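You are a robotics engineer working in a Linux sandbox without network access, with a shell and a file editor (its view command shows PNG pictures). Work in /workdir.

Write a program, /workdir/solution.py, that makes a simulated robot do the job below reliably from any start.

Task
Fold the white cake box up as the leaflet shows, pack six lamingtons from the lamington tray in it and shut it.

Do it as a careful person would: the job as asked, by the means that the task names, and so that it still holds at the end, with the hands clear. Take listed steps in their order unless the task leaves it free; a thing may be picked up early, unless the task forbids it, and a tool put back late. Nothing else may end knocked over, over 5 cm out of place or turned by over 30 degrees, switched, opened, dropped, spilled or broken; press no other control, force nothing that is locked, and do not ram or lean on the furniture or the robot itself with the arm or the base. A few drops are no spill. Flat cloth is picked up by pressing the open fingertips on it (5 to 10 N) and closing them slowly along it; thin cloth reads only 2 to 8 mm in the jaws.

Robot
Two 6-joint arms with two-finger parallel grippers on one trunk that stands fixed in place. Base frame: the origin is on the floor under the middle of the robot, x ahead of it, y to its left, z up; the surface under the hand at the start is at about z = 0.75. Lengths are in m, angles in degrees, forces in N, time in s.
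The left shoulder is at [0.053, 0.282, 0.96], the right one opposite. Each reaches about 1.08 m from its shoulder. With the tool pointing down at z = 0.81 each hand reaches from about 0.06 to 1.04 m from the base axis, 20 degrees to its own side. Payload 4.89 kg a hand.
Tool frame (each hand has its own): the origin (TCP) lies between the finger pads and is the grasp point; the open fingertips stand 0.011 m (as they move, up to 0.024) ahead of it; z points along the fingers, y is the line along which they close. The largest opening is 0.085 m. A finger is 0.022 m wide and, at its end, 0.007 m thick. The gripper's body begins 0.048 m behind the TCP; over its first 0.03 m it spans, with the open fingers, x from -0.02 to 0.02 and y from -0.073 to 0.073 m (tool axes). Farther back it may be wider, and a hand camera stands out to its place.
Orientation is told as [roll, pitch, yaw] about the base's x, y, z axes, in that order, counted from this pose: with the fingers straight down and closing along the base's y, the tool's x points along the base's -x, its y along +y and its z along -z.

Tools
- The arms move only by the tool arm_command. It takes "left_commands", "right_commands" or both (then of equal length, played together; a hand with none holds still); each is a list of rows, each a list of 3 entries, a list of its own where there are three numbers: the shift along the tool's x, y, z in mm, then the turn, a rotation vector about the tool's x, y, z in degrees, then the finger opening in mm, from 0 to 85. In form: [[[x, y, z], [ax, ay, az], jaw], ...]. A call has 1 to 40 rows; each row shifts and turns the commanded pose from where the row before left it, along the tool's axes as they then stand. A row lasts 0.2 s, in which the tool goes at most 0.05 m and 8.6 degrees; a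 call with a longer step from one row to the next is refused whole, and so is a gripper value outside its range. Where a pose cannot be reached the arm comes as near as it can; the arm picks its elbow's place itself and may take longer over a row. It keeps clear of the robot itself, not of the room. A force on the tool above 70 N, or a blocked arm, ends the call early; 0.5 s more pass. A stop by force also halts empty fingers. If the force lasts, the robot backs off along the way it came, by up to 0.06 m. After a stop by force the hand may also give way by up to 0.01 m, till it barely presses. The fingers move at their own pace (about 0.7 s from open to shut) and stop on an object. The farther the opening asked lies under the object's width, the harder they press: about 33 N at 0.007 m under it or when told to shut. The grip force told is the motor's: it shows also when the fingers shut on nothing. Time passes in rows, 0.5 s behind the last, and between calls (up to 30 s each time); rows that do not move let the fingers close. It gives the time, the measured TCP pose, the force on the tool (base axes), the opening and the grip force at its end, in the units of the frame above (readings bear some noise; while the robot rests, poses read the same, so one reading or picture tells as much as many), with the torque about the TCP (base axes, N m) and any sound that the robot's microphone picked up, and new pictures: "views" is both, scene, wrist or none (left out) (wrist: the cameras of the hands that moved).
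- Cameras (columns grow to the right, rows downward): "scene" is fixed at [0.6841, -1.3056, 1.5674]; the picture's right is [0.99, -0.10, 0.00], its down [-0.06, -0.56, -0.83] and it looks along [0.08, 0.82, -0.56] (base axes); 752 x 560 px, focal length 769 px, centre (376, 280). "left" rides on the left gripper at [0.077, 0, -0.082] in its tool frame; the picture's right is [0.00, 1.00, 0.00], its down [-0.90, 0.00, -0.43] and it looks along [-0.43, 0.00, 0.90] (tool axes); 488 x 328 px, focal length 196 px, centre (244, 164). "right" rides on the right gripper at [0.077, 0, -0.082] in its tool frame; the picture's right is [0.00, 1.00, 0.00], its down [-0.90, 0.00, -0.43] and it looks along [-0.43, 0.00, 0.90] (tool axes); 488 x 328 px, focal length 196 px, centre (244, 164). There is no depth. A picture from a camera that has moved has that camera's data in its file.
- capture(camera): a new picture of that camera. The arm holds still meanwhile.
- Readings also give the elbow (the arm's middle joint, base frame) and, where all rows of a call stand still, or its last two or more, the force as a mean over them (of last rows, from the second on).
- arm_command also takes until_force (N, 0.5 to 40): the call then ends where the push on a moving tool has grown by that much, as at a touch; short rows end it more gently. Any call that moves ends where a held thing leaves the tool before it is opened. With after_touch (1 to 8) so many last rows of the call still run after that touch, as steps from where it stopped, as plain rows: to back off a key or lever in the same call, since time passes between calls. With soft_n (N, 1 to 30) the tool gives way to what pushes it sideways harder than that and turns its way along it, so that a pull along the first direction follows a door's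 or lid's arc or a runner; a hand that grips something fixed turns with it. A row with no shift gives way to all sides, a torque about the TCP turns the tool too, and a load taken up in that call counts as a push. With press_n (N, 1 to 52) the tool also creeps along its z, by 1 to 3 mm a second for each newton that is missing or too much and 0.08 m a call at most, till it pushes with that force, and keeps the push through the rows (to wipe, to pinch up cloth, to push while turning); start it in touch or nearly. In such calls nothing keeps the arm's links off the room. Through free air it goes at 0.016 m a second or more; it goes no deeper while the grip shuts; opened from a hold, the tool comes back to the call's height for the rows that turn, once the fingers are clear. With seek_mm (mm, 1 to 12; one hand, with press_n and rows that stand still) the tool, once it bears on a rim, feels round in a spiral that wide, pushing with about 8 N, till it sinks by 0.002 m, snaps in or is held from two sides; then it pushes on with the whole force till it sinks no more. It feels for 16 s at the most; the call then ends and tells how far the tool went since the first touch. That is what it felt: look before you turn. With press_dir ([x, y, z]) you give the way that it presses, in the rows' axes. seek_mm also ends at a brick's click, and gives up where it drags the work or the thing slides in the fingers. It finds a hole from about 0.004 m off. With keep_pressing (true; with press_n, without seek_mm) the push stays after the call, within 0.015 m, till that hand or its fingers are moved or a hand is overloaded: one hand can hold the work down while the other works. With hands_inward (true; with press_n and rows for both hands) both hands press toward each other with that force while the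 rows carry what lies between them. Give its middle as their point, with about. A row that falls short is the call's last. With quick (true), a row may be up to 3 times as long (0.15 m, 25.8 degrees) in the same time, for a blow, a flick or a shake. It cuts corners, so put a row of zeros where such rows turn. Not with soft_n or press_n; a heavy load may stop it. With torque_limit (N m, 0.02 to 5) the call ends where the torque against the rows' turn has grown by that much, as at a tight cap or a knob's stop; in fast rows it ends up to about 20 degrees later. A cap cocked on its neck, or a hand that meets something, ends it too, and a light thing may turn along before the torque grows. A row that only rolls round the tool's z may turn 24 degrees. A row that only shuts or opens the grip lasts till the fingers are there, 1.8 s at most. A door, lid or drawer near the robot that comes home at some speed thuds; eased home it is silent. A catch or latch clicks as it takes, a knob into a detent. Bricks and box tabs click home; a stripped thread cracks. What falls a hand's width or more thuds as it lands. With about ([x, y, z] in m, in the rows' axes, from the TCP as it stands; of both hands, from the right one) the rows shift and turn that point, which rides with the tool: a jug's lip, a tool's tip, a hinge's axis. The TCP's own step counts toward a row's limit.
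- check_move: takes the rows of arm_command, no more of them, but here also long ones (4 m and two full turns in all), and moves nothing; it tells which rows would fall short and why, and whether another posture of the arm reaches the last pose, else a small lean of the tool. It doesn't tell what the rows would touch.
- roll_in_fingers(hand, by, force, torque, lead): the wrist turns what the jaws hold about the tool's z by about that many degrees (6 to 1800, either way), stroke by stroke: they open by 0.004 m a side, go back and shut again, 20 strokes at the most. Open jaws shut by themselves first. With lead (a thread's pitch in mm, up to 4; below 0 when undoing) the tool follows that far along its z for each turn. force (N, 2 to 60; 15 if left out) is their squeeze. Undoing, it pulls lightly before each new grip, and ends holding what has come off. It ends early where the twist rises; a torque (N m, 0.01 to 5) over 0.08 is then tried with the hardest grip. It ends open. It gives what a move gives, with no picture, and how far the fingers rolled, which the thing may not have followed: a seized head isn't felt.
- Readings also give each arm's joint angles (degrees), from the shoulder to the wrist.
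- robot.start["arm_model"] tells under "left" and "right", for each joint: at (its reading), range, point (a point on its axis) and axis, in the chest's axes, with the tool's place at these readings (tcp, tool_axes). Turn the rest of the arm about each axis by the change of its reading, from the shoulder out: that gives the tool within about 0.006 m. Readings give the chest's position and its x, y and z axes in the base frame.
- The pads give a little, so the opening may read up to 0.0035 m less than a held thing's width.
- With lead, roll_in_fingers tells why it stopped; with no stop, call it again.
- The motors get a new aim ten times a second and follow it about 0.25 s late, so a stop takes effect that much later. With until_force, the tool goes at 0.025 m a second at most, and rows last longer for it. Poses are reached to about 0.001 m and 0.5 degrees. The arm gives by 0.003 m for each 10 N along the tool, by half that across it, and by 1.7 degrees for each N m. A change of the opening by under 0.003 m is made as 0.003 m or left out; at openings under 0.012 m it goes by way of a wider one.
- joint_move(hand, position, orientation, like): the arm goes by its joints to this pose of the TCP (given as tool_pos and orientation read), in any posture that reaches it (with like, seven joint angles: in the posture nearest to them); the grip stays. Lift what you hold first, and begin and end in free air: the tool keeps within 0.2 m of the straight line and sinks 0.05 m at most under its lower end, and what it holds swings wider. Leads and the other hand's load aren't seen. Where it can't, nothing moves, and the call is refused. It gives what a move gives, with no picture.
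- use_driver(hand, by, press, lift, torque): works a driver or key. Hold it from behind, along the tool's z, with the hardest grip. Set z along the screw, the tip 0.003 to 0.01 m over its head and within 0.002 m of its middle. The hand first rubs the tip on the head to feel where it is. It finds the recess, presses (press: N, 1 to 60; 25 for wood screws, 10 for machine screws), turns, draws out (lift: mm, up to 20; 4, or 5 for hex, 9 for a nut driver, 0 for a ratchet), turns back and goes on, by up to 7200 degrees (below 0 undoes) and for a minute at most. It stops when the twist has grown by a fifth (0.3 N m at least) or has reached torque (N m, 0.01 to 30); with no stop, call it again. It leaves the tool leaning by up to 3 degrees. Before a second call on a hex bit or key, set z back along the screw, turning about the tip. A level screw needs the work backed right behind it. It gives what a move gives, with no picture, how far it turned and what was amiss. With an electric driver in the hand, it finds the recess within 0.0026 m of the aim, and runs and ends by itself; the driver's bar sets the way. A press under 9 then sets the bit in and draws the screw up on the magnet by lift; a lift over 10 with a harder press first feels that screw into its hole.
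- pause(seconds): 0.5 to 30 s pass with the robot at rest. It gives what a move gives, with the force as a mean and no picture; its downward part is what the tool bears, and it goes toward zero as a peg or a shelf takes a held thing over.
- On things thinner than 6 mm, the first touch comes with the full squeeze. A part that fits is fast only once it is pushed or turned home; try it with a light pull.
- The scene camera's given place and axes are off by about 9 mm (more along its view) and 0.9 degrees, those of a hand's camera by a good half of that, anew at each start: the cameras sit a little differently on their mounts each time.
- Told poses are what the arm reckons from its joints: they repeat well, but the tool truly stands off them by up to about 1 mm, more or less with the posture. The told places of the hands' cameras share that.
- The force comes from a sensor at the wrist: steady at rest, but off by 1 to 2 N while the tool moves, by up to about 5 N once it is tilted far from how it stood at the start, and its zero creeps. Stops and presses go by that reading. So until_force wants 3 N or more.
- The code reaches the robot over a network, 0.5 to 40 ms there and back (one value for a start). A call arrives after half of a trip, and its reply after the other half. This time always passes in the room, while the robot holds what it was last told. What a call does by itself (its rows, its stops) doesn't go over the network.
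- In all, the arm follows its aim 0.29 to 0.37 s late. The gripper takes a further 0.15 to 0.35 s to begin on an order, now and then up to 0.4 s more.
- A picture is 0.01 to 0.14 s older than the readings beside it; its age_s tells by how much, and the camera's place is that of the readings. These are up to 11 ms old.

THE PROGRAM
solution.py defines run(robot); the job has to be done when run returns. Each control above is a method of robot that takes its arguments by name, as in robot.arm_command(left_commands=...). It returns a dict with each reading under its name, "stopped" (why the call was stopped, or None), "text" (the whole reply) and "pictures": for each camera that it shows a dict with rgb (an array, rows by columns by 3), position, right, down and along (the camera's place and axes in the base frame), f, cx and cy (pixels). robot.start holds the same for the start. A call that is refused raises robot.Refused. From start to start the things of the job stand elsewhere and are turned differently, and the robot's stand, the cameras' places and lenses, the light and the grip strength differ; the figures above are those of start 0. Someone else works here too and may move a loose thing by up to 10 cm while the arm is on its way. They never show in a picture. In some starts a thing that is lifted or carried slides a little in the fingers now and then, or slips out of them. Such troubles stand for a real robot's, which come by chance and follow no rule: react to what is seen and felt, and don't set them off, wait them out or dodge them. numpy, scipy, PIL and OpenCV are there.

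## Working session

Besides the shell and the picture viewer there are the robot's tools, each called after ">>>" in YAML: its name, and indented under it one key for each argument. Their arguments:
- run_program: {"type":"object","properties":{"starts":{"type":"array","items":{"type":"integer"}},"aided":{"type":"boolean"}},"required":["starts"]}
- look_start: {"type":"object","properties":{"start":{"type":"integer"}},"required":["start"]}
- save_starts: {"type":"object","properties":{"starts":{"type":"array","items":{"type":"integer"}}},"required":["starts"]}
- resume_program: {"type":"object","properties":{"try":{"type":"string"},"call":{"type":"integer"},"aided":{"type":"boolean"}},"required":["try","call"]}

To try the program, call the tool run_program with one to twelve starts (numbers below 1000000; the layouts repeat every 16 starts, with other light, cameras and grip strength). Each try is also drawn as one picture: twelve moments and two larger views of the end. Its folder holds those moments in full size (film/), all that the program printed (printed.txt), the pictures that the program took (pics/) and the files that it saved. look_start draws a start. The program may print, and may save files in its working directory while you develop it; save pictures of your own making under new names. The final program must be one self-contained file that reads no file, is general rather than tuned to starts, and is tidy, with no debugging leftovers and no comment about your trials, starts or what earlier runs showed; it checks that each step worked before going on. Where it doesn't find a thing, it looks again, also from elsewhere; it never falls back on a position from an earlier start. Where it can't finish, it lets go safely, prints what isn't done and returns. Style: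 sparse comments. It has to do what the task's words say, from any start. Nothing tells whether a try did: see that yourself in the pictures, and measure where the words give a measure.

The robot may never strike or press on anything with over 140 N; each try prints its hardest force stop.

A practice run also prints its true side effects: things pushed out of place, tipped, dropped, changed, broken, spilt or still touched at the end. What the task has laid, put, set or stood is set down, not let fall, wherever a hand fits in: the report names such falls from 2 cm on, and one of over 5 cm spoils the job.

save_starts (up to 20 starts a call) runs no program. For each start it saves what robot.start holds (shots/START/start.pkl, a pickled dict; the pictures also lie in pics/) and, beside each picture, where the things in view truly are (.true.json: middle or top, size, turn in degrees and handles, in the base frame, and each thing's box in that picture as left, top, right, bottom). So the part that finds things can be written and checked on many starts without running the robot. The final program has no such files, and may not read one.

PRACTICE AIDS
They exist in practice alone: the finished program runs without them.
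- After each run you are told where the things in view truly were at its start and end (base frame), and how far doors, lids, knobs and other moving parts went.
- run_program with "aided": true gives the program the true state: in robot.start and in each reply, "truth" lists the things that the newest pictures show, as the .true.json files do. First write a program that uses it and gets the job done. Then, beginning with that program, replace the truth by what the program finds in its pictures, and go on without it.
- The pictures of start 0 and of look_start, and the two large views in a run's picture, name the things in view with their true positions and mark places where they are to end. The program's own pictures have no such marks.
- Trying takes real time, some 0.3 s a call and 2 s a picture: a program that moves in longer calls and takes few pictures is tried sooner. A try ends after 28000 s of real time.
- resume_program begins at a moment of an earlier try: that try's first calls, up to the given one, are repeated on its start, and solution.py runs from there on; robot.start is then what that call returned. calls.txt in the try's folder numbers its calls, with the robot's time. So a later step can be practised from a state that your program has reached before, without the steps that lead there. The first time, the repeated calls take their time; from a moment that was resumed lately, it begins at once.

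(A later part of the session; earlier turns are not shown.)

```bash
cd /workdir && cat dev/model.py
```

```text
TABLE = 750.0


def unit(v):
    return v / np.linalg.norm(v, axis=-1, keepdims=True)


def wrap(deg, period=360.0):
    return (deg + period / 2) % period - period / 2


def taper(*steps):
    """An outline that is the same left and right, from (length, half width) pairs."""
    return [(s, -t) for s, t in steps] + [(s, t) for s, t in steps[::-1]]


class Shape:
    """Convex panels, each hinged to an earlier one: name -> (parent, place, heading, outline).

    A state is a dict of x, y, z, yaw and the fold angle of each panel."""

    def __init__(self, panels, half=0.0, spacing=5.0):
        self.panels, self.half, self.names = panels, half, list(panels)
        self.turned = {name: rot(Z, panel[2]) for name, panel in panels.items()}
        self.corners = [np.array(panel[3], float) for panel in panels.values()]
        self.walls = np.zeros((len(panels), max(map(len, self.corners)), 3))
        samples = []
        for i, corners in enumerate(self.corners):
            for j, (a, b) in enumerate(zip(corners, np.roll(corners, -1, axis=0))):
                normal = unit(np.array([b[1] - a[1], a[0] - b[0]]))
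                normal *= np.sign(normal @ (a - corners.mean(axis=0)))
                self.walls[i, j] = *normal, -normal @ a
                n = int(round(np.linalg.norm(b - a) / spacing))
                samples += [(i, *(a + (b - a) * (k + 0.5) / n), *normal) for k in range(n)]
        samples = np.array(samples)
        self.owner, self.spot, self.normal = samples[:, 0].astype(int), samples[:, 1:3], samples[:, 3:]
        flat = self.frames(dict(x=0, y=0, z=0, yaw=0))
        beside = self.points(flat, self.spot + self.normal * 0.8, 0.0)
        self.cut = np.isinf(self.hits(flat, Z * 1e4, beside)) & (half > 0)

    def frames(self, state):
        R, p = {None: rot(Z, state['yaw'])}, {None: np.array([state['x'], state['y'], state['z']], float)}
        for name, (parent, place, _, _) in self.panels.items():
            c, s = np.cos(np.radians(state.get(name, 0.0))), np.sin(np.radians(state.get(name, 0.0)))
            p[name] = p[parent] + R[parent] @ place
            R[name] = R[parent] @ self.turned[name] @ np.array([[c, 0, -s], [0, 1, 0], [s, 0, c]])
        return np.array([R[n] for n in self.names]), np.array([p[n] for n in self.names])

    def points(self, frames, spot, lift):
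        R, p = frames
        return p[self.owner] + np.einsum('nij,nj->ni', R[self.owner], np.c_[spot, lift + 0 * self.owner])

    def hits(self, frames, eye, points):
        """How far along each ray the first panel lies; the point itself is at 1."""
        R, p = frames
        start, ray = np.einsum('pi,pij->pj', eye - p, R)[:, None], (points - eye) @ R
        t = -start[..., 2] / (ray[..., 2] + 1e-9)
        at = start + t[..., None] * ray
        at[..., 2] = 1
        inside = (at @ self.walls.transpose(0, 2, 1)).max(axis=2) <= 0
        return np.where(inside & (t > 0), t, np.inf).min(axis=0)

    def edges(self, state, view):
        """The edge samples that should show, their faces' side, their pixels and their outward normals there."""
        frames = R, p = self.frames(state)
        side = np.sign(np.einsum('pi,pi->p', view.eye - p, R[:, :, 2]))[self.owner]
        at = self.points(frames, self.spot, side * self.half)
        out = self.points(frames, self.spot + self.normal, side * self.half) - at
        face, back = R[self.owner, :, 2] * side[:, None], unit(view.eye - at)
        cut = self.cut & (np.sum(out * back, axis=1) > 0.5)
        slant = np.sum(face * back, axis=1)
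        bare = np.isinf(self.hits(frames, view.eye, at + out * 1.5 / np.maximum(slant, 0.2)[:, None] - face * self.half))
        shown = self.hits(frames, view.eye, at) > 0.985
        pixel = view.project(at)
        along = unit(view.project(at + np.cross(face, out)) - pixel + 1e-9)
        normal = along[:, ::-1] * [1, -1]
        normal *= np.sign(np.sum(normal * (view.project(at + out - face * cut[:, None]) - pixel), axis=1))[:, None]
        keep = shown & (cut | bare & (slant > 0.2)) & (view.sample(view.usable, pixel) > 0.5)
        return keep, side * self.half, pixel, normal

    def polygons(self, state):
        return [p + corners @ R[:, :2].T for R, p, corners in zip(*self.frames(state), self.corners)]


def block(length, width, height, spacing):
    panels = {'top': (None, (0, 0, height), 0, taper((-length / 2, width / 2), (length / 2, width / 2)))}
    for k in range(4):
        far, wide = (width, length) if k % 2 else (length, width)
        panels[k] = ('top', heading(90 * k) * far / 2, 90 * k, taper((0, wide / 2), (height, wide / 2)))
    return Shape(panels, 0.0, spacing)


def blank():
    panels = {
        'base': (None, (0, 0, HALF), 0, taper((-74, 96.5), (74, 96.5))),
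        'front': ('base', (74, 0, 0), 0, taper((0, 96.5), (55, 96.5))),
        'ridge': ('front', (55, 0, 0), 0, taper((0, 93), (6.6, 93))),
        'inner': ('ridge', (6.6, 0, 0), 0, taper((0, 93), (51.4, 90.5))),
        'back': ('base', (-74, 0, 0), 180, taper((0, 96.5), (55, 96.5))),
        'lid': ('back', (55, 0, 0), 0, taper((0, 94), (138, 94))),
        'flap': ('lid', (138, 0, 0), 0, taper((0, 88), (46, 76)))}
    ear = [(0, 3.5), (58, 3.5), (58, 41.5), (39, 51.5), (0, 51.5)]
    wing = [(0, 6), (9, 7.5), (18, 13), (27.5, 23), (37, 38), (47, 56), (47, 110.5), (0, 129.5)]
    for side in (-1, 1):
        panels['side', side] = ('base', (0, side * 96.5, 0), side * 90, taper((0, 71), (55, 71)))
        panels['wing', side] = ('lid', (0, -side * 92.5, 0), -side * 90, [(d, side * s) for d, s in wing])
        for end in (-1, 1):
            panels['ear', side, end] = (('side', side), (0, -side * end * 71, 0), -side * end * 90, [(s, side * end * t) for s, t in ear])
    return Shape(panels, HALF)


BOX, TRAY, CAKE, ROOMY = blank(), block(183, 263, 10, 6.0), block(40, 40, 30, 10.0), block(47, 47, 30, 10.0)
SOLID = dict.fromkeys(range(4), -90.0)
POSE = dict(x=30.0, y=30.0, yaw=10.0)


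class View:
    """A picture with the maps that the fits read: `pale` and `plain` mark card, `dull` the tray, `crumb` cake."""

    def __init__(self, picture, mount, hand=()):
        self.picture = picture
        self.remount(mount)
        red, green, blue = cv2.split(cv2.GaussianBlur(picture['rgb'].astype(np.float32), (0, 0), 0.8))
        ratio = cv2.blur(blue, (3, 3)) / (cv2.blur(red, (3, 3)) + 1)
        wood = (red > np.percentile(red, 55)) & (ratio < 0.7)
        light, limit = (np.median(red[wood]), np.median(ratio[wood]) + 0.14) if wood.any() else (200.0, 0.69)
        self.pale = np.float32((blue - limit * red) / (cv2.GaussianBlur(red, (0, 0), 5) + 0.1 * light) / 0.14)
        clear = np.zeros_like(red)
        clear[3:-3, 3:-3] = 1
        for part in hand:
            self.blot(clear, part)
        dark = cv2.morphologyEx(np.uint8(red < 0.2 * light), cv2.MORPH_OPEN, np.ones((6, 6)))
        self.usable = clear * (cv2.dilate(dark, np.ones((7, 7))) == 0)
        self.plain = np.float32(np.clip((ratio - limit) / 0.06, -1, 1) * self.usable)
        self.dull = np.float32(np.clip(np.maximum((ratio - limit) / 0.06, (0.6 - red / light) / 0.1), -1, 1) * clear)
        dx, dy = np.gradient(np.log(green + 0.15 * light))
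        xx, xy, yy = (cv2.GaussianBlur(t, (0, 0), 2.2) for t in (dx * dx, dx * dy, dy * dy))
        speckle = np.sqrt(np.maximum((xx + yy) / 2 - np.hypot((xx - yy) / 2, xy), 0)) * clear
        speckle *= cv2.erode(2 * green - red, np.ones((9, 9))) < 0.5 * light
        level = np.clip(0.35 * np.percentile(speckle, 99.5), 0.02, 0.04)
        self.crumb = np.float32(np.clip((speckle / level - 1) * 2.5, -1, 1) * clear)

    def blot(self, image, points):
        hull = cv2.convexHull(np.int32(np.clip(self.project(points), -5000, 5000)))
        cv2.fillConvexPoly(image, hull, 0)

    def remount(self, mount):
        axes = np.array([self.picture[k] for k in ('right', 'down', 'along')], float)
        self.eye = np.array(self.picture['position']) * 1000 + mount[:3] @ axes
        self.axes = Rot.from_rotvec(mount[3:], degrees=True).as_matrix() @ axes

    def project(self, points):
        d = (points - self.eye) @ self.axes.T
        return d[..., :2] / np.maximum(d[..., 2:], 1e-3) * self.picture['f'] + [self.picture['cx'] - 0.5, self.picture['cy'] - 0.5]

    def sample(self, image, pixels):
        grid = np.float32(np.clip(pixels, -1e4, 1e4)).reshape(len(pixels), -1, 2)
        return cv2.remap(image, grid, None, cv2.INTER_LINEAR).reshape(pixels.shape[:-1])

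    def steps(self, image, pixel, normal, offsets):
        """How much the image falls across each edge, at these offsets along its normal."""
        at = pixel[:, None] + offsets[:, None] * normal[:, None]
        along = normal[:, None, ::-1] * [1.5, -1.5]
        side = lambda s: sum(self.sample(image, at + s * normal[:, None] + k * along) for k in (-1, 0, 1)) / 3
        return (side(-1.5) - side(1.5)) * self.sample(self.usable, at)


def match(shape, state, view, channel, reach):
    """The edge samples for which the picture has an edge within reach, and where it lies."""
    keep, lift, pixel, normal = shape.edges(state, view)
    offsets = np.arange(-reach - 1, reach + 1.1, 0.5)
    fall = view.steps(getattr(view, channel), pixel, normal, offsets)
    best = np.argmax(fall * (1 - 0.5 * (offsets / (reach + 1)) ** 2), axis=1)
    peak = fall[np.arange(len(best)), best]
    weight = np.maximum(fall - 0.6 * peak[:, None], 0) * (np.abs(offsets - offsets[best][:, None]) <= 2) + 1e-9
    offset = weight @ offsets / weight.sum(axis=1)
    found = keep & (peak > 0.35) & (np.abs(offset) < reach)
    return found, keep, lift, pixel + normal * offset[:, None], normal, np.minimum(peak, 1.2)


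def fit(shape, state, views, spread, channel='pale', reaches=(9, 6, 4, 3, 2.5), mount=None):
    """Move the state's keys in `spread`, and a camera's mount if given, onto the pictures' edges.

    Gives the state, the mount and the share of the expected edges that was found."""
    keys = list(spread)
    start = np.array([state.get(k, 0.0) for k in keys] + ([] if mount is None else list(mount)))
    sigma = np.array(list(spread.values()) + ([] if mount is None else [3.5, 3.5, 9.0, 0.45, 0.45, 0.45]))

    def unpack(x):
        if mount is not None:
            for view in views:
                view.remount(x[-6:])
        return {**state, **dict(zip(keys, x))}

    def misses(x):
        frames = shape.frames(unpack(x))
        return np.concatenate([np.sum((view.project(shape.points(frames, shape.spot, lift)) - target) * normal, axis=1)[found]
                               for view, (found, _, lift, target, normal, _) in zip(views, matches)])

    x = start.copy()
    for reach in reaches:
        matches = [match(shape, unpack(x), view, channel, reach) for view in views]
        miss, strength = misses(x), np.concatenate([m[5][m[0]] for m in matches])
        J = np.array([(misses(x + d) - miss) / 0.05 for d in np.eye(len(x)) * 0.05]).T
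        step = np.zeros(len(x))
        for scale in (reach / 2, reach / 3, reach / 4):
            w = 0.5 * strength / (1 + ((miss + J @ step) / scale) ** 2)
            step = np.linalg.solve(J.T * w @ J + np.diag(sigma ** -2.0), (start - x) / sigma ** 2 - J.T @ (w * miss))
        x = x + step
    share = np.sum(np.abs(miss + J @ step) < 1.5) / max(sum(m[1].sum() for m in matches), 50)
    return unpack(x), x[-6:], share


def scan(shape, state, view, key):
    """The value of one angle at which the most edges are borne out."""
    def score(angle):
        keep, _, pixel, normal = shape.edges({**state, key: angle}, view)
        fall = view.steps(view.pale, pixel, normal, np.array([-1.0, 0.0, 1.0])).max(axis=1)
        return np.sum(np.clip(fall[keep] / 0.8, 0, 1) - 0.3) - min(2.0, 0.1 * abs(angle - state.get(key, 0.0)))
    return max(np.arange(0, 112, 2.0), key=score)


def ground(views, channel, centre, reach, cell):
    """A map seen from straight above on the level plane through a point, and its cells' places."""
    steps = np.arange(-reach, reach + 1) * cell
    grid = np.stack(np.meshgrid(steps, steps, [0.0]), axis=-1)[:, :, 0] + centre
    return np.clip(sum(view.sample(getattr(view, channel), view.project(grid)) for view in views), -1, 1), grid


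def search(shape, state, views, reach, turns, channel='plain', cell=5.0, height=0.0):
    """The place and turn near a state at which the shape best covers a map; also how well, up to 1."""
    eye, centre = views[0].eye, np.array([state['x'], state['y'], state['z'] + height])

    def shadows(yaw):
        cast = [eye + (p - eye) * ((centre[2] - eye[2]) / (p[:, 2:] - eye[2])) for p in shape.polygons({**state, 'yaw': yaw})]
        return [(p - centre)[:, :2] / cell for p in cast]

    size = int(max(np.linalg.norm(p, axis=1).max() for p in shadows(state['yaw']))) + 10
    image, grid = ground(views, channel, centre, int(reach / cell) + size, cell)
    best = state, -1.0
    for yaw in state['yaw'] + turns:
        mask = np.zeros((2 * size + 1,) * 2, np.float32)
        for p in shadows(yaw):
            cv2.fillPoly(mask, [np.int32((p + size) * 8)], 1, shift=3)
        kernel = mask - cv2.GaussianBlur(mask, (0, 0), 3.5)
        _, top, _, (i, j) = cv2.minMaxLoc(cv2.matchTemplate(image, kernel / np.abs(kernel).sum(), cv2.TM_CCORR))
        if top > best[1]:
            best = {**state, 'x': grid[j + size, i + size, 0], 'y': grid[j + size, i + size, 1], 'yaw': yaw}, top
    return best


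def cover(view, cake):
    """How speckled the top of a cake would be, from -1 to 1."""
    return ground([view], 'crumb', [cake['x'], cake['y'], cake['z'] + 30], 6, 2.5)[0].mean()


def find_cakes(view, foot, known=()):
    """The cakes in a picture, apart from known ones."""
    crumb, cakes = view.crumb.copy(), []
    forget = lambda cake: view.blot(view.crumb, np.vstack(ROOMY.polygons(cake)))
    for cake in known:
        forget(cake)
    for _ in range(12):
        image, grid = ground([view], 'crumb', [*view.eye[:2], foot + 30], 120, 3.0)
        _, top, _, (i, j) = cv2.minMaxLoc(cv2.blur(image, (13, 13)))
        if top < 0.35:
            break
        guess = dict(x=grid[j, i, 0], y=grid[j, i, 1], z=foot, yaw=0.0) | SOLID
        cake, score = search(CAKE, guess, [view], 15, np.arange(0, 90, 5.0), 'crumb', 1.5, 30)
        if score > 0.17 and cover(view, cake) > 0.6:
            cakes.append(cake)
            forget(cake)
        view.blot(view.crumb, CAKE.polygons(guess)[0])
    view.crumb = crumb
    return cakes


def hand_parts(p, R, jaw, whole):
    """Rough solids around a hand's fingers and knuckles, and perhaps its body."""
    tip, y = finger_length(jaw), jaw / 2
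    parts = [[(14, y - 3, tip + 3), (14, y + 11, tip + 3), (16, y - 3, -20), (16, y + 20, -20)],
             [(22, y - 5, -18), (22, y + 42, -18), (22, y - 16, -55), (22, y + 48, -55)]]
    parts = [[(a * x, b * w, z) for x, w, z in part for a in (-1, 1)] for part in parts for b in (-1, 1)]
    if whole:
        parts.append([(x, w, z) for x in (-45, 45) for w in (-55, 55) for z in (-45, -200)])
        parts.append([(x, w, z) for x in (45, 105) for w in (-28, 28) for z in (-65, -130)])
    return [p + np.array(part) @ R.T for part in parts]


def frame(state):
    return Frame(state['x'], state['y'], state['z'], state['yaw'])


def stand(place, **more):
    return dict(zip('xyz', place.origin), yaw=place.yaw, **more)


class Sight:
    """What is known of the box, the tray and the hand cameras' mounts."""

    def __init__(self, arms):
        self.arms, self.mounts = arms, {}
        self.box = self.tray = None
        self.springy = set()

    def view(self, camera):
        a = self.arms
        picture = a.robot.capture(camera=camera)['pictures'][camera]
        hands = [part for h in HANDS for part in hand_parts(*a.measured(h), a.opening(h), h != camera)]
        return View(picture, self.mounts.get(camera, np.zeros(6)), hands)

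    def survey(self, scene, views):
        """Find the flat box and the full tray anywhere ahead."""
        middle = Frame(750, 0, TABLE, 0)
        self.box, score = search(BOX, stand(middle), views + [scene], 500, np.arange(0, 360, 4.0))
        cakes = np.array([frame(cake).origin for view in views for cake in find_cakes(view, TABLE + 4)])
        if score < 0.35 or not len(cakes):
            return False
        x, y, _ = cakes[np.argmin(np.linalg.norm(cakes[:, None] - cakes, axis=2).sum(axis=1))]
        self.tray, score = search(TRAY, stand(Frame(x, y, TABLE, 0)) | SOLID, views + [scene], 130, np.arange(0, 180, 4.0), 'dull')
        return score > 0.3

    def fit(self, shape, state, hand, view, angles=(), **options):
        """Until a camera is calibrated, its mount may give as well."""
        mount = None if hand in self.mounts else np.zeros(6)
        state, _, share = fit(shape, state, [view], POSE | dict.fromkeys(angles, 6.0), mount=mount, **options)
        return state, share

    def calibrate(self, hand, views):
        state, mount, share = fit(BOX, self.box, views, POSE, reaches=(12, 9, 6, 4, 3, 2.5, 2.5), mount=np.zeros(6))
        check(share > 0.65, 'the views of the flat box disagree')
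        self.box, self.mounts[hand] = state, mount

    def find_tray(self, hand, view):
        guess, score = search(TRAY, self.tray, [view], 130, np.arange(-90, 90, 3.0), 'dull')
        state, share = self.fit(TRAY, guess, hand, view, channel='dull')
        if score > 0.4 and share > 0.45:
            self.tray = state
        return self.tray is state

    def find_box(self, hand, view, folds=(), guesses=()):
        """Follow the box from its last state: the angles in `folds` are measured anew, `guesses` are other likely angles."""
        starts = [self.box] + [self.box | guess for guess in guesses]
        starts += [search(BOX, start, [view], 130, np.arange(-45, 46, 3.0))[0] for start in starts]
        fits = [self.fit(BOX, start, hand, view, self.springy) for start in starts]
        state, share = max(fits, key=lambda f: f[1] + 0.04 * (f is fits[0]))
        for key in folds:
            angle = scan(BOX, state, view, key)
            if abs(angle - state.get(key, 0.0)) > 12:
                state, share = self.fit(BOX, state | {key: angle}, hand, view, self.springy)
        if share > 0.45:
            self.box = state
        return self.box is state
```

```bash
cd /workdir && cat dev/job.py
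```

```text
FOLD_AT, PACK_AT = Frame(710, -200, TABLE, 90), Frame(710, -85, TABLE, 90)
REST = {'left': Frame(620, 230, TABLE, 180), 'right': Frame(620, -470, TABLE, 180)}
OTHER = dict(zip(HANDS, HANDS[::-1]))
SOFT_GRIP = 36.0
SLOTS = [(u, v) for u in (-31, 20) for v in (-57, 0, 57)]
SIDES, WINGS = ([(name, side) for side in (-1, 1)] for name in ('side', 'wing'))
LOCKED = {'front': 90.0, 'ridge': 87.0, 'inner': 92.0} | dict.fromkeys(SIDES + [('ear', s, e) for s in (-1, 1) for e in (-1, 1)], 89.0)
AJAR = [dict(back=back, lid=lid) for back, lid in ((25, 0), (38, 15), (50, 30), (50, 50), (70, 55), (90, 55), (90, 72))]


def near(a, b, shift=12.0, turn=4.0):
    return np.linalg.norm(a.origin - b.origin) < shift and abs(wrap(a.yaw - b.yaw)) < turn


class Job:
    """The box's frame has u toward its front wall and v toward its right side."""

    def __init__(self, robot):
        self.arms = Arms(robot)
        self.sight = Sight(self.arms)
        self.place, self.locked = FOLD_AT, False
        self.floor = self.tray_shift = 0.0
        self.missed, self.retries = [], 0

    @property
    def box(self):
        return frame(self.sight.box)

    @property
    def tray(self):
        return frame(self.sight.tray)

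    def angle(self, key):
        return self.sight.box.get(key, 0.0)

    def expect(self, angles):
        self.sight.box = self.sight.box | angles

    def over(self, hand, goal, height=110.0):
        """A way up and across to above a pose."""
        level = TABLE + height + 24
        up = self.arms.shifted(hand, Z * max(0.0, level - self.arms.aim[hand][0][2]))
        return [up, (np.r_[goal[0][:2], max(level, goal[0][2])],) + goal[1:]]

    def travel(self, hand, goal, height=110.0):
        a = self.arms
        way = self.over(hand, goal, height)
        for part in [way] + [[goal]] * int(way[-1][0][2] > goal[0][2]):
            a.move(hand, part)
            a.resync(hand)

    def let_go(self, hand, jaw=30.0):
        a = self.arms
        a.move(hand, [a.shifted(hand, 0, jaw)])
        a.rise(hand, 70, 45)

    def clear_hands(self):
        a = self.arms
        for hand in HANDS:
            if a.tip(hand)[2] < TABLE + 130:
                if a.opening(hand) > 1.5 and a.last[hand + '_gripper_force'] > 0.5:
                    a.touch(hand, Z * min(0.0, TABLE + 10 - a.tip(hand)[2]))
                    a.move(hand, [a.shifted(hand, 0, min(85.0, a.opening(hand) + 16))])
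                a.rise(hand, 40)
        a.go(**{hand: self.over(hand, REST[hand].pose([0, 0, 230], attitude(0), 85), 170) for hand in HANDS})
        for hand in HANDS:
            a.resync(hand)

    def visit(self, hand, place, at, camera):
        goal = place.pose(at, attitude(camera), 85)
        if np.linalg.norm(goal[0] - self.arms.aim[hand][0]) > 15 or self.arms.aim[hand][2] < 85:
            self.travel(hand, goal, 140)

    def view(self, hand, place, at, camera):
        self.visit(hand, place, at, camera)
        return self.sight.view(hand)

    def look(self, hand, u, z=180.0, camera=90.0, **what):
        """Find the box again, from elsewhere if need be."""
        for du, dv, dz in ((0, 0, 0), (0, 0, 80), (0, 70, 60), (0, -50, 60)):
            view = self.view(hand, self.box, heading(camera) * 15 + [u + du, dv, z + dz], camera)
            if self.sight.find_box(hand, view, **what):
                return view
        raise Failed('the box is not to be seen')

    def look_at_tray(self):
        for camera, z in ((180, 210), (130, 260), (220, 300)):
            view = self.view('left', Frame(*self.tray.origin, 0), heading(camera) * 55 + Z * z, camera)
            if self.sight.find_tray('left', view):
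                return view
        raise Failed('the tray is not to be seen')

    def find_things(self):
        a, sight = self.arms, self.sight
        views = [sight.view(hand) for hand in HANDS]
        for y in (320, 170, 470, None):
            if sight.survey(sight.view('scene'), views):
                return
            check(y, 'the box and the tray are not to be seen')
            a.go(**{hand: [Frame(660, side * y, TABLE, 180).pose([0, 0, 280], attitude(0), 85)] for hand, side in zip(HANDS, (1, -1))})
            views += [sight.view(hand) for hand in HANDS]

    def tray_edge(self):
        return min(self.tray.out([x, y, 0])[1] for x in (-95, 95) for y in (-135, 135))

    def slide_tray(self, shift):
        """Slide the tray along the table by its rim."""
        a, tray = self.arms, self.tray
        side = min(range(4), key=lambda k: heading(tray.yaw + 90 * k) @ [1, 0.6, 0])
        R = attitude(wrap(90 * side + tray.yaw - 90, 180) + 180 - tray.yaw)
        rim = heading(90 * side) * [93, 133, 0]
        self.travel('left', tray.pose(rim + Z * 42, R, 30))
        check(a.move('left', [tray.pose(rim + Z * 6, R, 30)], step=4.0, until_force=4), 'something is in the way of the rim')
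        a.move('left', [a.shifted('left', 0, 0)] * 2)
        check(1.2 < a.opening('left') < 6, 'the rim was missed')
        a.move('left', [a.shifted('left', Y * shift)], step=10.0)
        self.let_go('left', 24)
        self.sight.tray['y'] += shift
        self.look_at_tray()
        self.tray_shift += np.clip(self.tray.origin[1] - tray.origin[1], *sorted((0.0, shift)))

    def make_room(self):
        self.look_at_tray()
        missing = lambda: FOLD_AT.origin[1] + 225 - self.tray_edge()
        if missing() > 10:
            self.slide_tray(missing())
        check(missing() < 15, 'the tray is in the way')

    def drag_box(self):
        """Slide the open box under two fingertips; it turns with them only over a long way."""
        a, box = self.arms, self.box
        turn = np.clip(wrap(self.place.yaw - box.yaw), -60, 60)
        ends = np.array([box.origin, self.place.origin])
        via = ends.mean(axis=0)
        while (legs := np.linalg.norm(via - ends, axis=1)).sum() < 5.5 * abs(turn):
            via = via - Y * 5
        R = attitude(wrap(box.yaw + turn / 2 - 90, 180) + 180 - box.yaw - turn / 2)
        self.travel('right', box.pose([0, 0, 12], R, 85))
        check(a.touch('right', -Z * 20), 'nothing is under the fingers')
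        a.bear_down('right', 8)
        z = a.aim['right'][0][2] - box.pose([0, 0, 0], R, 85)[0][2]
        stops = Frame(*via, box.yaw + turn * legs[0] / (legs.sum() + 1e-6)), Frame(*self.place.origin, box.yaw + turn)
        a.bear_down('right', 8, [stop.pose([0, 0, z], R, 85) for stop in stops], step=10.0, turn=3.0)
        a.rise('right', 40)
        self.expect(stand(stops[1]))

    def shift_box(self):
        """Slide the box by its finished front wall."""
        a = self.arms
        grip = lambda place, z, jaw: place.pose([70.7, 0, z], attitude(90), jaw)
        self.travel('right', grip(self.box, 68, 30), 150)
        check(a.move('right', [grip(self.box, 25, 30)], step=5.0, until_force=5), 'something is in the way of the front wall')
        a.move('right', [grip(self.box, 25, 0)] * 2)
        check(5 < a.opening('right') < 13, 'the front wall was missed')
        a.move('right', [grip(self.place, 25.5, 0)], step=12.0, turn=4.0)
        self.let_go('right')
        self.expect(stand(self.place))

    def bring_box(self):
        for _ in range(6):
            self.look('right', -70, 230)
            if near(self.box, self.place):
                return
            if self.locked:
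                self.shift_box()
            else:
                self.drag_box()
        raise Failed('the box will not come to its place')

    def locate(self, hand, u, *where, **what):
        """Look at the box, and fetch it first if it is not at its place."""
        view = self.look(hand, u, *where, **what)
        if near(self.box, self.place, 18, 6):
            return view
        self.clear_hands()
        self.bring_box()
        self.clear_hands()
        return self.look(hand, u, *where)

    def square_up(self):
        self.bring_box()
        spots = {'right': ((-60, 20, 230, 90), (-140, 0, 270, 180), (-60, 30, 250, 0), (-80, 20, 170, 90)),
                 'left': ((60, 20, 230, 90), (80, 40, 250, 0), (20, 60, 220, 150), (100, 60, 170, 45))}
        for hand in spots:
            if hand not in self.sight.mounts:
                self.sight.calibrate(hand, [self.view(hand, self.box, spot[:3], spot[3]) for spot in spots[hand]])
                self.clear_hands()

    def hold(self, hand, u, R, force, look_from, z=3.0, **what):
        """Press the box to the table with one hand while the other watches."""
        a = self.arms
        self.locate(OTHER[hand], look_from, **what)
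        self.travel(hand, self.box.pose([u, 0, z + 10], R))
        check(a.touch(hand, -Z * 18), 'the box is not under the finger')
        self.look(OTHER[hand], look_from)
        check(np.linalg.norm(self.box.into(a.tip(hand)) - [u, 0, z]) < 9, 'the box has moved')
        a.bear_down(hand, force)

    def feel_table(self, hand, tool):
        """Set the fingers down beside a flat flap; gives the level at which they meet its edge."""
        a = self.arms
        for gap in (6, 12):
            self.travel(hand, tool.pose(tool.crease.point(0, tool.crease.width + gap) + Z * 7, -1, 0, 6), 110 if gap == 6 else 10)
            zero = a.force(hand)
            touched = a.touch(hand, -Z * 12)
            level = self.box.into(a.tip(hand))[2]
            if not touched or level < -2:
                # The flap overhangs the table; if taking it low down fails, the table's edge may be in the way.
                goal = self.floor + (0.6 if self.retries % 2 else -2.5)
                a.move(hand, [a.shifted(hand, Z * (goal - level))])
                return goal, zero
            if level < 1.6:
                self.floor = level
                return level - 0.3, zero
        raise Failed('no room beside the flap')

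    def prise(self, hand, tool, angle, push=13.0):
        """Lift a flat flap: one finger raises its edge by friction, then the other takes it from lower down."""
        a, crease = self.arms, tool.crease
        w, out = crease.width, self.box.R @ crease.out
        level, zero = self.feel_table(hand, tool)
        give = push / 3
        for _ in range(4):
            a.move(hand, [tool.pose(crease.point(0, w - give) + Z * level, -1, 0, 6)], step=4.0)
            missing = push - (a.force(hand) - zero) @ out
            if abs(missing) < 0.2 * push or give > 11:
                break
            give += missing / 3
        sprung = (a.measured(hand)[0] - a.aim[hand][0]) @ out
        crease.at = crease.at + crease.out * (sprung - give) * (missing < 0.6 * push) + Z * level
        rise, lean = 7.0, np.degrees(np.arcsin(6.5 / (2 * tool.REACH)))
        first = np.degrees(rise / w)
        way = [tool.pose(crease.point(first * k, w - sprung), -1, lean * k, 6) for k in (1 / 3, 2 / 3, 1)]
        way += [tool.pose(crease.point(first, w - sprung), -1, lean, 0)]
        for t in np.r_[first, sweep(first, angle, 270 / w)]:
            give = sprung * np.interp(t, [20, 50], [1, 0.15])
            lap = np.interp(t, [60, 90], [6.5, 10])
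            way.append(tool.pose(crease.push_point(t, lap) - crease.out * give * (t < 90), 1, lean, -4))
        a.move(hand, way)
        return lean

    def fold(self, key, crease, camera, toward, angle, dwell):
        """Overfold a flap and hold it there, since it springs back by two fifths."""
        a, tool = self.arms, Pusher(self.box, crease, camera, toward)
        lean = self.prise('right', tool, angle)
        a.wait(dwell)
        back = [crease.push_point(t) for t in sweep(angle, 0.55 * angle - 14, 15)]
        a.move('right', [tool.pose(p, 1, lean, -4) for p in back + [back[-1] + crease.out * 12 + Z * 5]])
        self.expect({key: 0.57 * angle + 1})

    def confirm(self, hand, u, folds, least, what, camera=90.0):
        self.look(hand, u, camera=camera, folds=folds)
        check(min(map(self.angle, folds)) > least, what + ' did not stay folded')

    def fold_sides(self):
        # Seen from one side, the far flap has the same outline flat as folded; hence the view along the middle.
        self.hold('left', 35, attitude(90, 30, 10), 35, -110, camera=180, folds=SIDES)
        for key, side in zip(SIDES, (-1, 1)):
            if self.angle(key) <= 62:
                self.fold(key, Crease(-15, side * 96.5, side * 90, 55), 90, 180, 136, 7)
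                self.sight.springy.add(key)
        self.confirm('right', -70, SIDES, 62, 'a side', 180)

    def ear_pose(self, end, side, angle, gap=0.0, radius=40.0, height=30.0):
        """Upright shut fingers against the outer face of an ear."""
        c, s = np.cos(np.radians([SIDE_REST, angle])), np.sin(np.radians([SIDE_REST, angle]))
        up, inward = np.array([0, side * c[0], s[0]]), np.array([0, -side * s[0], c[0]])
        along, normal = end * c[1] * X + s[1] * inward, end * s[1] * X - c[1] * inward
        p = np.array([end * 71, side * 96.5, HALF]) + up * height + along * radius
        R = attitude(90)
        clear = HALF + gap + np.abs(normal @ R[:, :2]) @ [TIP_X, TIP_Y] + max(0.0, -normal[2]) * (54 - height)
        return self.box.pose(p + normal * [1, 1, 0] * clear, R)

    def fold_ears(self, end, angle, dwell, hold_at, force, look_from):
        a, ears = self.arms, [('ear', side, end) for side in (-1, 1)]
        self.hold('left', hold_at, attitude(90, 30, 10), force, look_from, folds=ears)
        for key, side in zip(ears, (-1, 1)):
            if self.angle(key) <= 62:
                self.travel('right', self.ear_pose(end, side, 0, 9), 85)
                a.move('right', [self.ear_pose(end, side, t) for t in sweep(-15, angle, 15)])
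                a.wait(dwell)
                a.move('right', [self.ear_pose(end, side, t) for t in sweep(angle, 0.55 * angle - 12, 20)])
                self.expect({key: angle - 68.0, ('side', side): 72.0})
        self.confirm('right', look_from, ears, 62, 'an ear')

    def fold_back_ears(self):
        self.fold_ears(-1, 155, 3, 35, 35, -120)

    def fold_front_ears(self):
        self.fold_ears(1, 150, 1, 160, 15, -10)

    def raise_front(self):
        a = self.arms
        self.hold('right', -45, attitude(90, 35, 180), 35, 130, folds=['front'])
        if self.angle('front') <= 25:
            tool = Pusher(self.box, Crease(74, 0, 0, 113), 0, 90)
            lean = self.prise('left', tool, 90)
            way = [tool.pose(tool.crease.push_point(t), 1, lean, -4) for t in sweep(90, 32, 12)]
            a.move('left', way + [(way[-1][0] + self.box.R @ [20, 0, 30],) + way[-1][1:]])
            self.expect({'front': 38.0})
            self.sight.springy.add('front')
        self.confirm('left', 130, ['front'], 25, 'the front wall')

    def pinch_side(self, side, u=-10.0):
        """Stand a side upright between the right hand's pads, which then hold the box."""
        a, R = self.arms, attitude(180, 20, 180)
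        pose = lambda inner, jaw, z: self.box.pose([u, side * (inner + jaw / 2), z], R, jaw)
        back = lambda p: (p[0] - self.box.R @ X * 110,) + p[1:]
        via = [back(a.aim['right']), back(pose(86, 44, 85))] if side > 0 else self.over('right', pose(86, 44, 75), 75)
        a.move('right', via + [pose(86, 44, 75)])
        a.resync('right')
        check(a.move('right', [pose(86, 44, 9)], step=5.0, until_force=8), 'something is in the way of the side')
        a.move('right', [pose(91, 38, 9), pose(93, 30, 9), pose(94, 22, 9), pose(94, 14, 9), pose(96.5, 0, 9), pose(96.5, 0, 9)])
        check(1.2 < a.opening('right') < 6, 'the side was missed')
        self.expect({('side', side): 90.0})

    def straddle(self, roll, radius, jaw=None):
        """One finger on the inner wall's outer face, the other behind the front wall."""
        p = front_point(89, roll, radius)
        jaw = 76.5 - p[0] if jaw is None else jaw
        return self.box.pose(p + X * jaw / 2, attitude(90), jaw)

    def hook_front(self):
        """Stand the front wall up and bend the inner wall over the box."""
        a, wall, roll = self.arms, self.angle('front'), self.angle('ridge') + self.angle('inner')
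        shut = lambda p: self.box.pose(p + X * TIP_Y, attitude(90))
        outermost = lambda t: shut(front_point(t, roll, 51.4 * (t + roll <= 90)) - Z * 10)
        start = outermost(wall - 10)
        a.move('left', [(start[0] + self.box.R @ [15, 0, 110],) + start[1:], (start[0] + self.box.R @ [15, 0, 30],) + start[1:], start])
        a.move('left', [outermost(t) for t in sweep(wall - 10, 90, 8)])
        if roll > 15:
            a.move('left', [a.shifted('left', Z * 55)], step=10.0)
        bends = (90, 15), (90, 30), (90, 45), (89, 60), (88, 72), (87, 84)
        a.move('left', [shut(front_point(t, bend, 44)) for t, bend in bends], step=4.0)

    def squeeze_front(self):
        a = self.arms
        grip = lambda jaw, z: self.box.pose([76 - max(jaw, 9.6) / 2, 0, z], attitude(90), jaw)
        for jaw in (0, 8, 16, 24, 32, 40, 48):
            a.move('left', [self.straddle(88, 44 - jaw / 16, jaw)], step=4.0)
        a.move('left', [self.straddle(roll, r) for roll, r in ((100, 42), (115, 43), (130, 44), (145, 45), (158, 45))], step=4.0)
        for jaw, z in ((20, 14), (16, 16), (12, 18), (0, 19), (0, 17)):
            a.move('left', [grip(jaw, z)], step=4.0)
        for _ in range(4):
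            if a.opening('left') < 11:
                break
            a.move('left', [self.box.pose([68, 0, 17], attitude(90), 26)])
            a.move('left', [self.box.pose([68, 0, 10], attitude(90), 26)], step=4.0)
            for jaw, z in ((16, 10), (12, 11), (0, 12)):
                a.move('left', [grip(jaw, z)], step=4.0)
        check(5 < a.opening('left') < 12, 'the inner wall did not come down')

    def roll_front(self):
        a, sight = self.arms, self.sight
        bent = [dict(front=wall, ridge=roll / 2, inner=roll / 2) for wall, roll in ((38, 0), (45, 40), (50, 80))]
        self.locate('left', 150, guesses=bent + [LOCKED])
        if self.angle('inner') < 75:
            self.pinch_side(-1)
            self.look('left', 150)
            self.hook_front()
            self.let_go('right')
            self.pinch_side(1)
            self.squeeze_front()
            self.let_go('left')
            a.move('left', [self.box.pose([68, 0, 75], attitude(0))])
            a.move('left', [self.box.pose([68, 0, 46], attitude(0))], step=3.0)
            a.rise('left', 40)
            self.let_go('right')
            self.clear_hands()
            self.expect(LOCKED)
            self.look('left', 70, guesses=bent)
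        check(self.angle('inner') > 75 and self.angle('front') > 80, 'the front wall did not lock')
        self.expect(LOCKED)
        sight.springy.clear()
        self.place, self.locked = PACK_AT, True

    def fold_lid_flaps(self):
        self.hold('left', -160, attitude(90, 33, 10), 35, -280, camera=180, folds=WINGS + ['flap'])
        for key, side in zip(WINGS, (-1, 1)):
            if self.angle(key) <= 75:
                self.fold(key, Crease(-213, side * 92.5, side * 90, 47), 90, 180, 163, 5)
        self.confirm('right', -250, WINGS, 75, 'a wing', 180)
        if self.angle('flap') <= 40:
            # Left springy, the flap bears on the front wall and keeps the lid shut.
            self.fold('flap', Crease(-267, 0, 180, 46), 180, 270, 114, 1)
            self.expect({'flap': 59.0})
        self.confirm('right', -300, ['flap'], 40, 'the flap')

    def brace_front(self, force, **what):
        self.hold('left', 77, attitude(0, 20, 0), force, -150, 57, **what)

    def raise_back(self):
        a, chain = self.arms, Crease(-74, 0, 180, 194.5)
        self.brace_front(25, folds=['back'])
        if self.angle('back') <= 12:
            edge = lambda t, r=201.5: self.box.pose(chain.point(t, r), attitude(0, np.interp(t, [5, 70], [45, 15]), 180), 20, TIP_X)
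            self.travel('right', edge(5.5, 240))
            a.move('right', [edge(5.5)])
            a.move('right', [edge(t) for t in sweep(5.5, 104, 5)])
            a.wait(2)
            a.move('right', [edge(t) for t in sweep(104, 30, 8)] + [edge(30, 245)])
            a.rise('right', 50, 25)
            self.expect({'back': 25.0})
            self.sight.springy |= {'back', 'lid'}
        self.confirm('right', -150, ['back'], 12, 'the back wall')

    def slot_cake(self, slot):
        return stand(Frame(*self.box.out([*slot, 3]), self.box.yaw)) | SOLID

    def best_grasp(self, cakes, others):
        """The cake and the way round that leave the fingers most room, and how wide they may open."""
        walls = np.array([self.box.out([u, v, 0]) for u in np.linspace(-69, 66, 15) for v in np.linspace(-95, 95, 20) if u in (-69, 66) or abs(v) == 95])
        square = np.array([[x, y, 0] for x in (-20, -10, 0, 10, 20) for y in (-20, -10, 0, 10, 20)])
        options = []
        for cake in cakes:
            things = np.vstack([walls] + [frame(c).out(square) for c in cakes + others if c is not cake])
            for turn in (0, 90):
                grasp = Frame(*frame(cake).origin, wrap(cake['yaw'] + turn - 150, 180) + 150)
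                x, y, _ = np.abs(grasp.into(things)).T
                room = min(y[x < 16].min(initial=99.0), 42.0)
                misses = sum(near(grasp, missed, 20, 30) for missed in self.missed)
                merit = room - 15 * misses - 0.01 * grasp.origin[1] - 0.01 * abs(grasp.yaw - 120)
                options.append((merit, grasp, np.clip(2 * room - 20, 46, 60)))
        return max(options, key=lambda option: option[0])[1:]

    def foot_level(self, point):
        on_tray = (np.abs(self.tray.into(point))[:2] < [95, 135]).all()
        return TABLE + (4 if on_tray else 3 * (np.abs(self.box.into(point))[:2] < [74, 96]).all())

    def pick(self, grasp, jaw):
        """Take a cake softly; gives where it stood, or nothing if it is gone."""
        a = self.arms
        for _ in range(3):
            grasp = Frame(*grasp.origin[:2], self.foot_level(grasp.origin), grasp.yaw)
            self.travel('left', grasp.pose([0, 0, 66], attitude(0), jaw), 85)
            view = self.sight.view('left')
            cake, score = search(CAKE, stand(grasp) | SOLID, [view], 15, np.arange(-45, 45, 3.0), 'crumb', 1.5, 30)
            if score < 0.2 or cover(view, cake) < 0.6:
                return None
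            grasp, moved = frame(cake), np.linalg.norm(frame(cake).origin - grasp.origin)
            if moved < 8:
                break
        a.move('left', [grasp.pose([0, 0, 50], attitude(0), jaw)])
        if a.move('left', [grasp.pose([0, 0, 14], attitude(0), jaw)], step=5.0, until_force=4):
            a.move('left', [a.shifted('left', 0, SOFT_GRIP)] * 3)
            a.wait(0.5)
            if a.holds('left'):
                return grasp
        self.missed.append(grasp)
        a.move('left', [a.shifted('left', 0, jaw)])
        a.rise('left', 60, 20)
        return None

    def set_down(self, spot):
        """Lower the held cake onto a spot and leave it there, unless something is in its way."""
        a = self.arms
        a.move('left', [spot.pose([0, 0, 14], attitude(0), SOFT_GRIP)], step=5.0, until_force=3.5, carrying=True)
        if a.tip('left')[2] > spot.origin[2] + 28:
            a.move('left', [a.shifted('left', Z * 30)], step=15.0, carrying=True)
            return False
        a.move('left', [a.shifted('left', 0, 47)] * 2)
        a.rise('left', 70, 20)
        return True

    def carry(self, spot):
        a = self.arms
        a.move('left', self.over('left', spot.pose([0, 0, 14], attitude(0), SOFT_GRIP), 82), step=30.0, carrying=True)
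        a.resync('left')

    def put(self, slot, origin):
        box, spot = self.sight.box, frame(self.slot_cake(slot))
        self.carry(spot)
        moved = self.sight.find_box('right', self.sight.view('right')) and not near(self.box, frame(box), 8, 3)
        if not moved:
            self.sight.box = box
        if moved or not self.set_down(spot):
            self.carry(origin)
            self.set_down(origin)
            raise Failed('the place for the lamington was not free')

    def pack(self):
        for _ in range(12):
            view = self.locate('left', -5, 190, 0)
            free = [slot for slot in SLOTS if cover(view, self.slot_cake(slot)) < 0.55]
            packed = [self.slot_cake(slot) for slot in SLOTS if slot not in free]
            if not free:
                return
            inside = lambda cake: (np.abs(self.box.into(frame(cake).origin))[:2] < [74, 96]).all()
            seen = find_cakes(view, TABLE + 3, packed)
            cakes = list(filter(inside, seen))
            if not cakes:
                cakes = find_cakes(self.look_at_tray(), TABLE + 4, packed)
                cakes = [cake for cake in cakes if np.linalg.norm(frame(cake).origin - self.tray.origin) < 220] or cakes + seen
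            check(cakes, 'a lamington is missing')
            self.visit('right', self.box, [-260, 15, 230], 90)
            origin = self.pick(*self.best_grasp(cakes, packed))
            if origin:
                self.put(free[0], origin)
        raise Failed('the lamingtons are not all in')

    def lid_pose(self, back, lid):
        """Where the right fingers hold the lid at these angles: by its end while it rises, then on its face."""
        hinge, t = Crease(-74, 0, 180, 139.5), back + lid
        hinge.at = Crease(-74, 0, 180, 55).point(back, 55) - Crease(0, 0, 180, 55).point(back, 0) + Z * HALF
        if t <= 90:
            return self.box.pose(hinge.push_point(t, 14), attitude(180, 12, 180), 20, -TIP_X)
        R, n = attitude(180, np.interp(t, [90, 130], [12, 25]), 180), (hinge.point(t, 0) - hinge.at) / HALF
        return self.box.pose(hinge.point(t, np.interp(t, [90, 135], [124, 72])) + n * TIP_X * abs(n @ R[:, 0]), R, 20)

    def lower_lid(self):
        a = self.arms
        self.brace_front(15)
        back, lid = self.angle('back') - 12, max(0.0, self.angle('lid') - 5)
        start = self.lid_pose(back + 6, lid)
        self.travel('right', (start[0] - self.box.R @ X * 25,) + start[1:], 210)
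        a.move('right', [self.lid_pose(t, lid) for t in sweep(back, 88, 6)])
        a.move('right', [self.lid_pose(90, t) for t in sweep(min(lid, 48), 54, 6)])
        a.rise('left', 14, 7)
        hook = lambda u, z: self.box.pose([u, 0, z], attitude(0, 10, 0), 20, -TIP_X)
        a.move('left', [a.shifted('left', self.box.R @ [45, 0, 10]), hook(115, 95)])
        a.move('right', [self.lid_pose(90, t) for t in (57, 60)])
        a.move('left', [hook(u, z) for u, z in ((88, 92), (76, 80), (66, 72), (57, 68))], step=6.0)
        went_in = a.go(left=[hook(u, 66) for u in np.linspace(57.5, 63, 8)], right=[self.lid_pose(90, t) for t in sweep(60, 80, 2.5)], until_force=14)
        a.move('left', [hook(85, 75)], step=10.0)
        a.move('left', [hook(150, 120)])
        went_in = went_in and a.move('right', [self.lid_pose(90, t) for t in sweep(80, 90.5, 2)], until_force=14)
        if not went_in:
            a.move('right', [self.lid_pose(90, t) for t in sweep(70, 0, 8)] + [self.lid_pose(t, 0) for t in sweep(90, 45, 8)])
        a.rise('right', 50)
        self.expect(dict(back=90.0, lid=89.0, flap=90.0) if went_in else dict(back=50.0, lid=40.0))

    def is_shut(self):
        self.look('right', -10, 200, guesses=[angles | {'flap': 59.0} for angles in AJAR] + [dict(back=89.0, lid=89.0, flap=90.0)])
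        return self.angle('back') + self.angle('lid') > 168

    def shut(self):
        a = self.arms
        if not self.is_shut():
            self.lower_lid()
            check(self.is_shut(), 'the lid did not stay shut')
        overlap = self.box.out([76, 0, 0])[1] + 25 - (self.tray_edge() - self.tray_shift)
        if self.tray_shift and overlap > 8:
            self.clear_hands()
            push = lambda u: self.box.pose([u, 0, 18], attitude(0, 15, 0), 85, -TIP_X)
            self.travel('left', push(86))
            a.move('left', [push(76 - overlap), push(86 - overlap)], step=10.0)
            self.expect(stand(Frame(*self.box.out([-overlap, 0, 0]), self.box.yaw)))
            self.clear_hands()
            check(self.is_shut(), 'the lid did not stay shut')
        press = lambda z: self.box.pose([40, 0, z], attitude(180), 50)
        self.travel('right', press(75))
        level = a.move('right', [press(57.5)], step=3.0, until_force=12)
        a.rise('right', 40)
        check(level and self.is_shut(), 'the lid did not go down')

    def return_tray(self):
        if abs(self.tray_shift) > 15:
            self.look_at_tray()
            self.slide_tray(-self.tray_shift)
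        check(abs(self.tray_shift) <= 15, 'the tray did not slide back')


STEPS = (('finding the things', Job.find_things), ('making room', Job.make_room), ('laying the box straight', Job.square_up),
         ('folding the sides', Job.fold_sides), ('folding the back ears', Job.fold_back_ears), ('folding the front ears', Job.fold_front_ears),
         ('raising the front wall', Job.raise_front), ('locking the front wall', Job.roll_front), ('folding the lid flaps', Job.fold_lid_flaps),
         ('raising the back wall', Job.raise_back), ('packing', Job.pack), ('shutting the lid', Job.shut), ('putting the tray back', Job.return_tray))


def attempt(job, step):
    """Run a step and clear the hands; gives the reason if it failed."""
    try:
        try:
            step(job)
        finally:
            job.clear_hands()
    except (Failed, job.arms.robot.Refused) as why:
        return why


def run(robot):
    job = Job(robot)
    for n, (name, step) in enumerate(STEPS):
        for job.retries in range(6 if step is Job.pack else 4):
            why = attempt(job, step)
            if why is None:
                break
            print(f'{name}: {why}')
        else:
            print('Not done: ' + ', '.join(name for name, _ in STEPS[n:]))
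            return
    print('The box is folded, packed and shut.')
```

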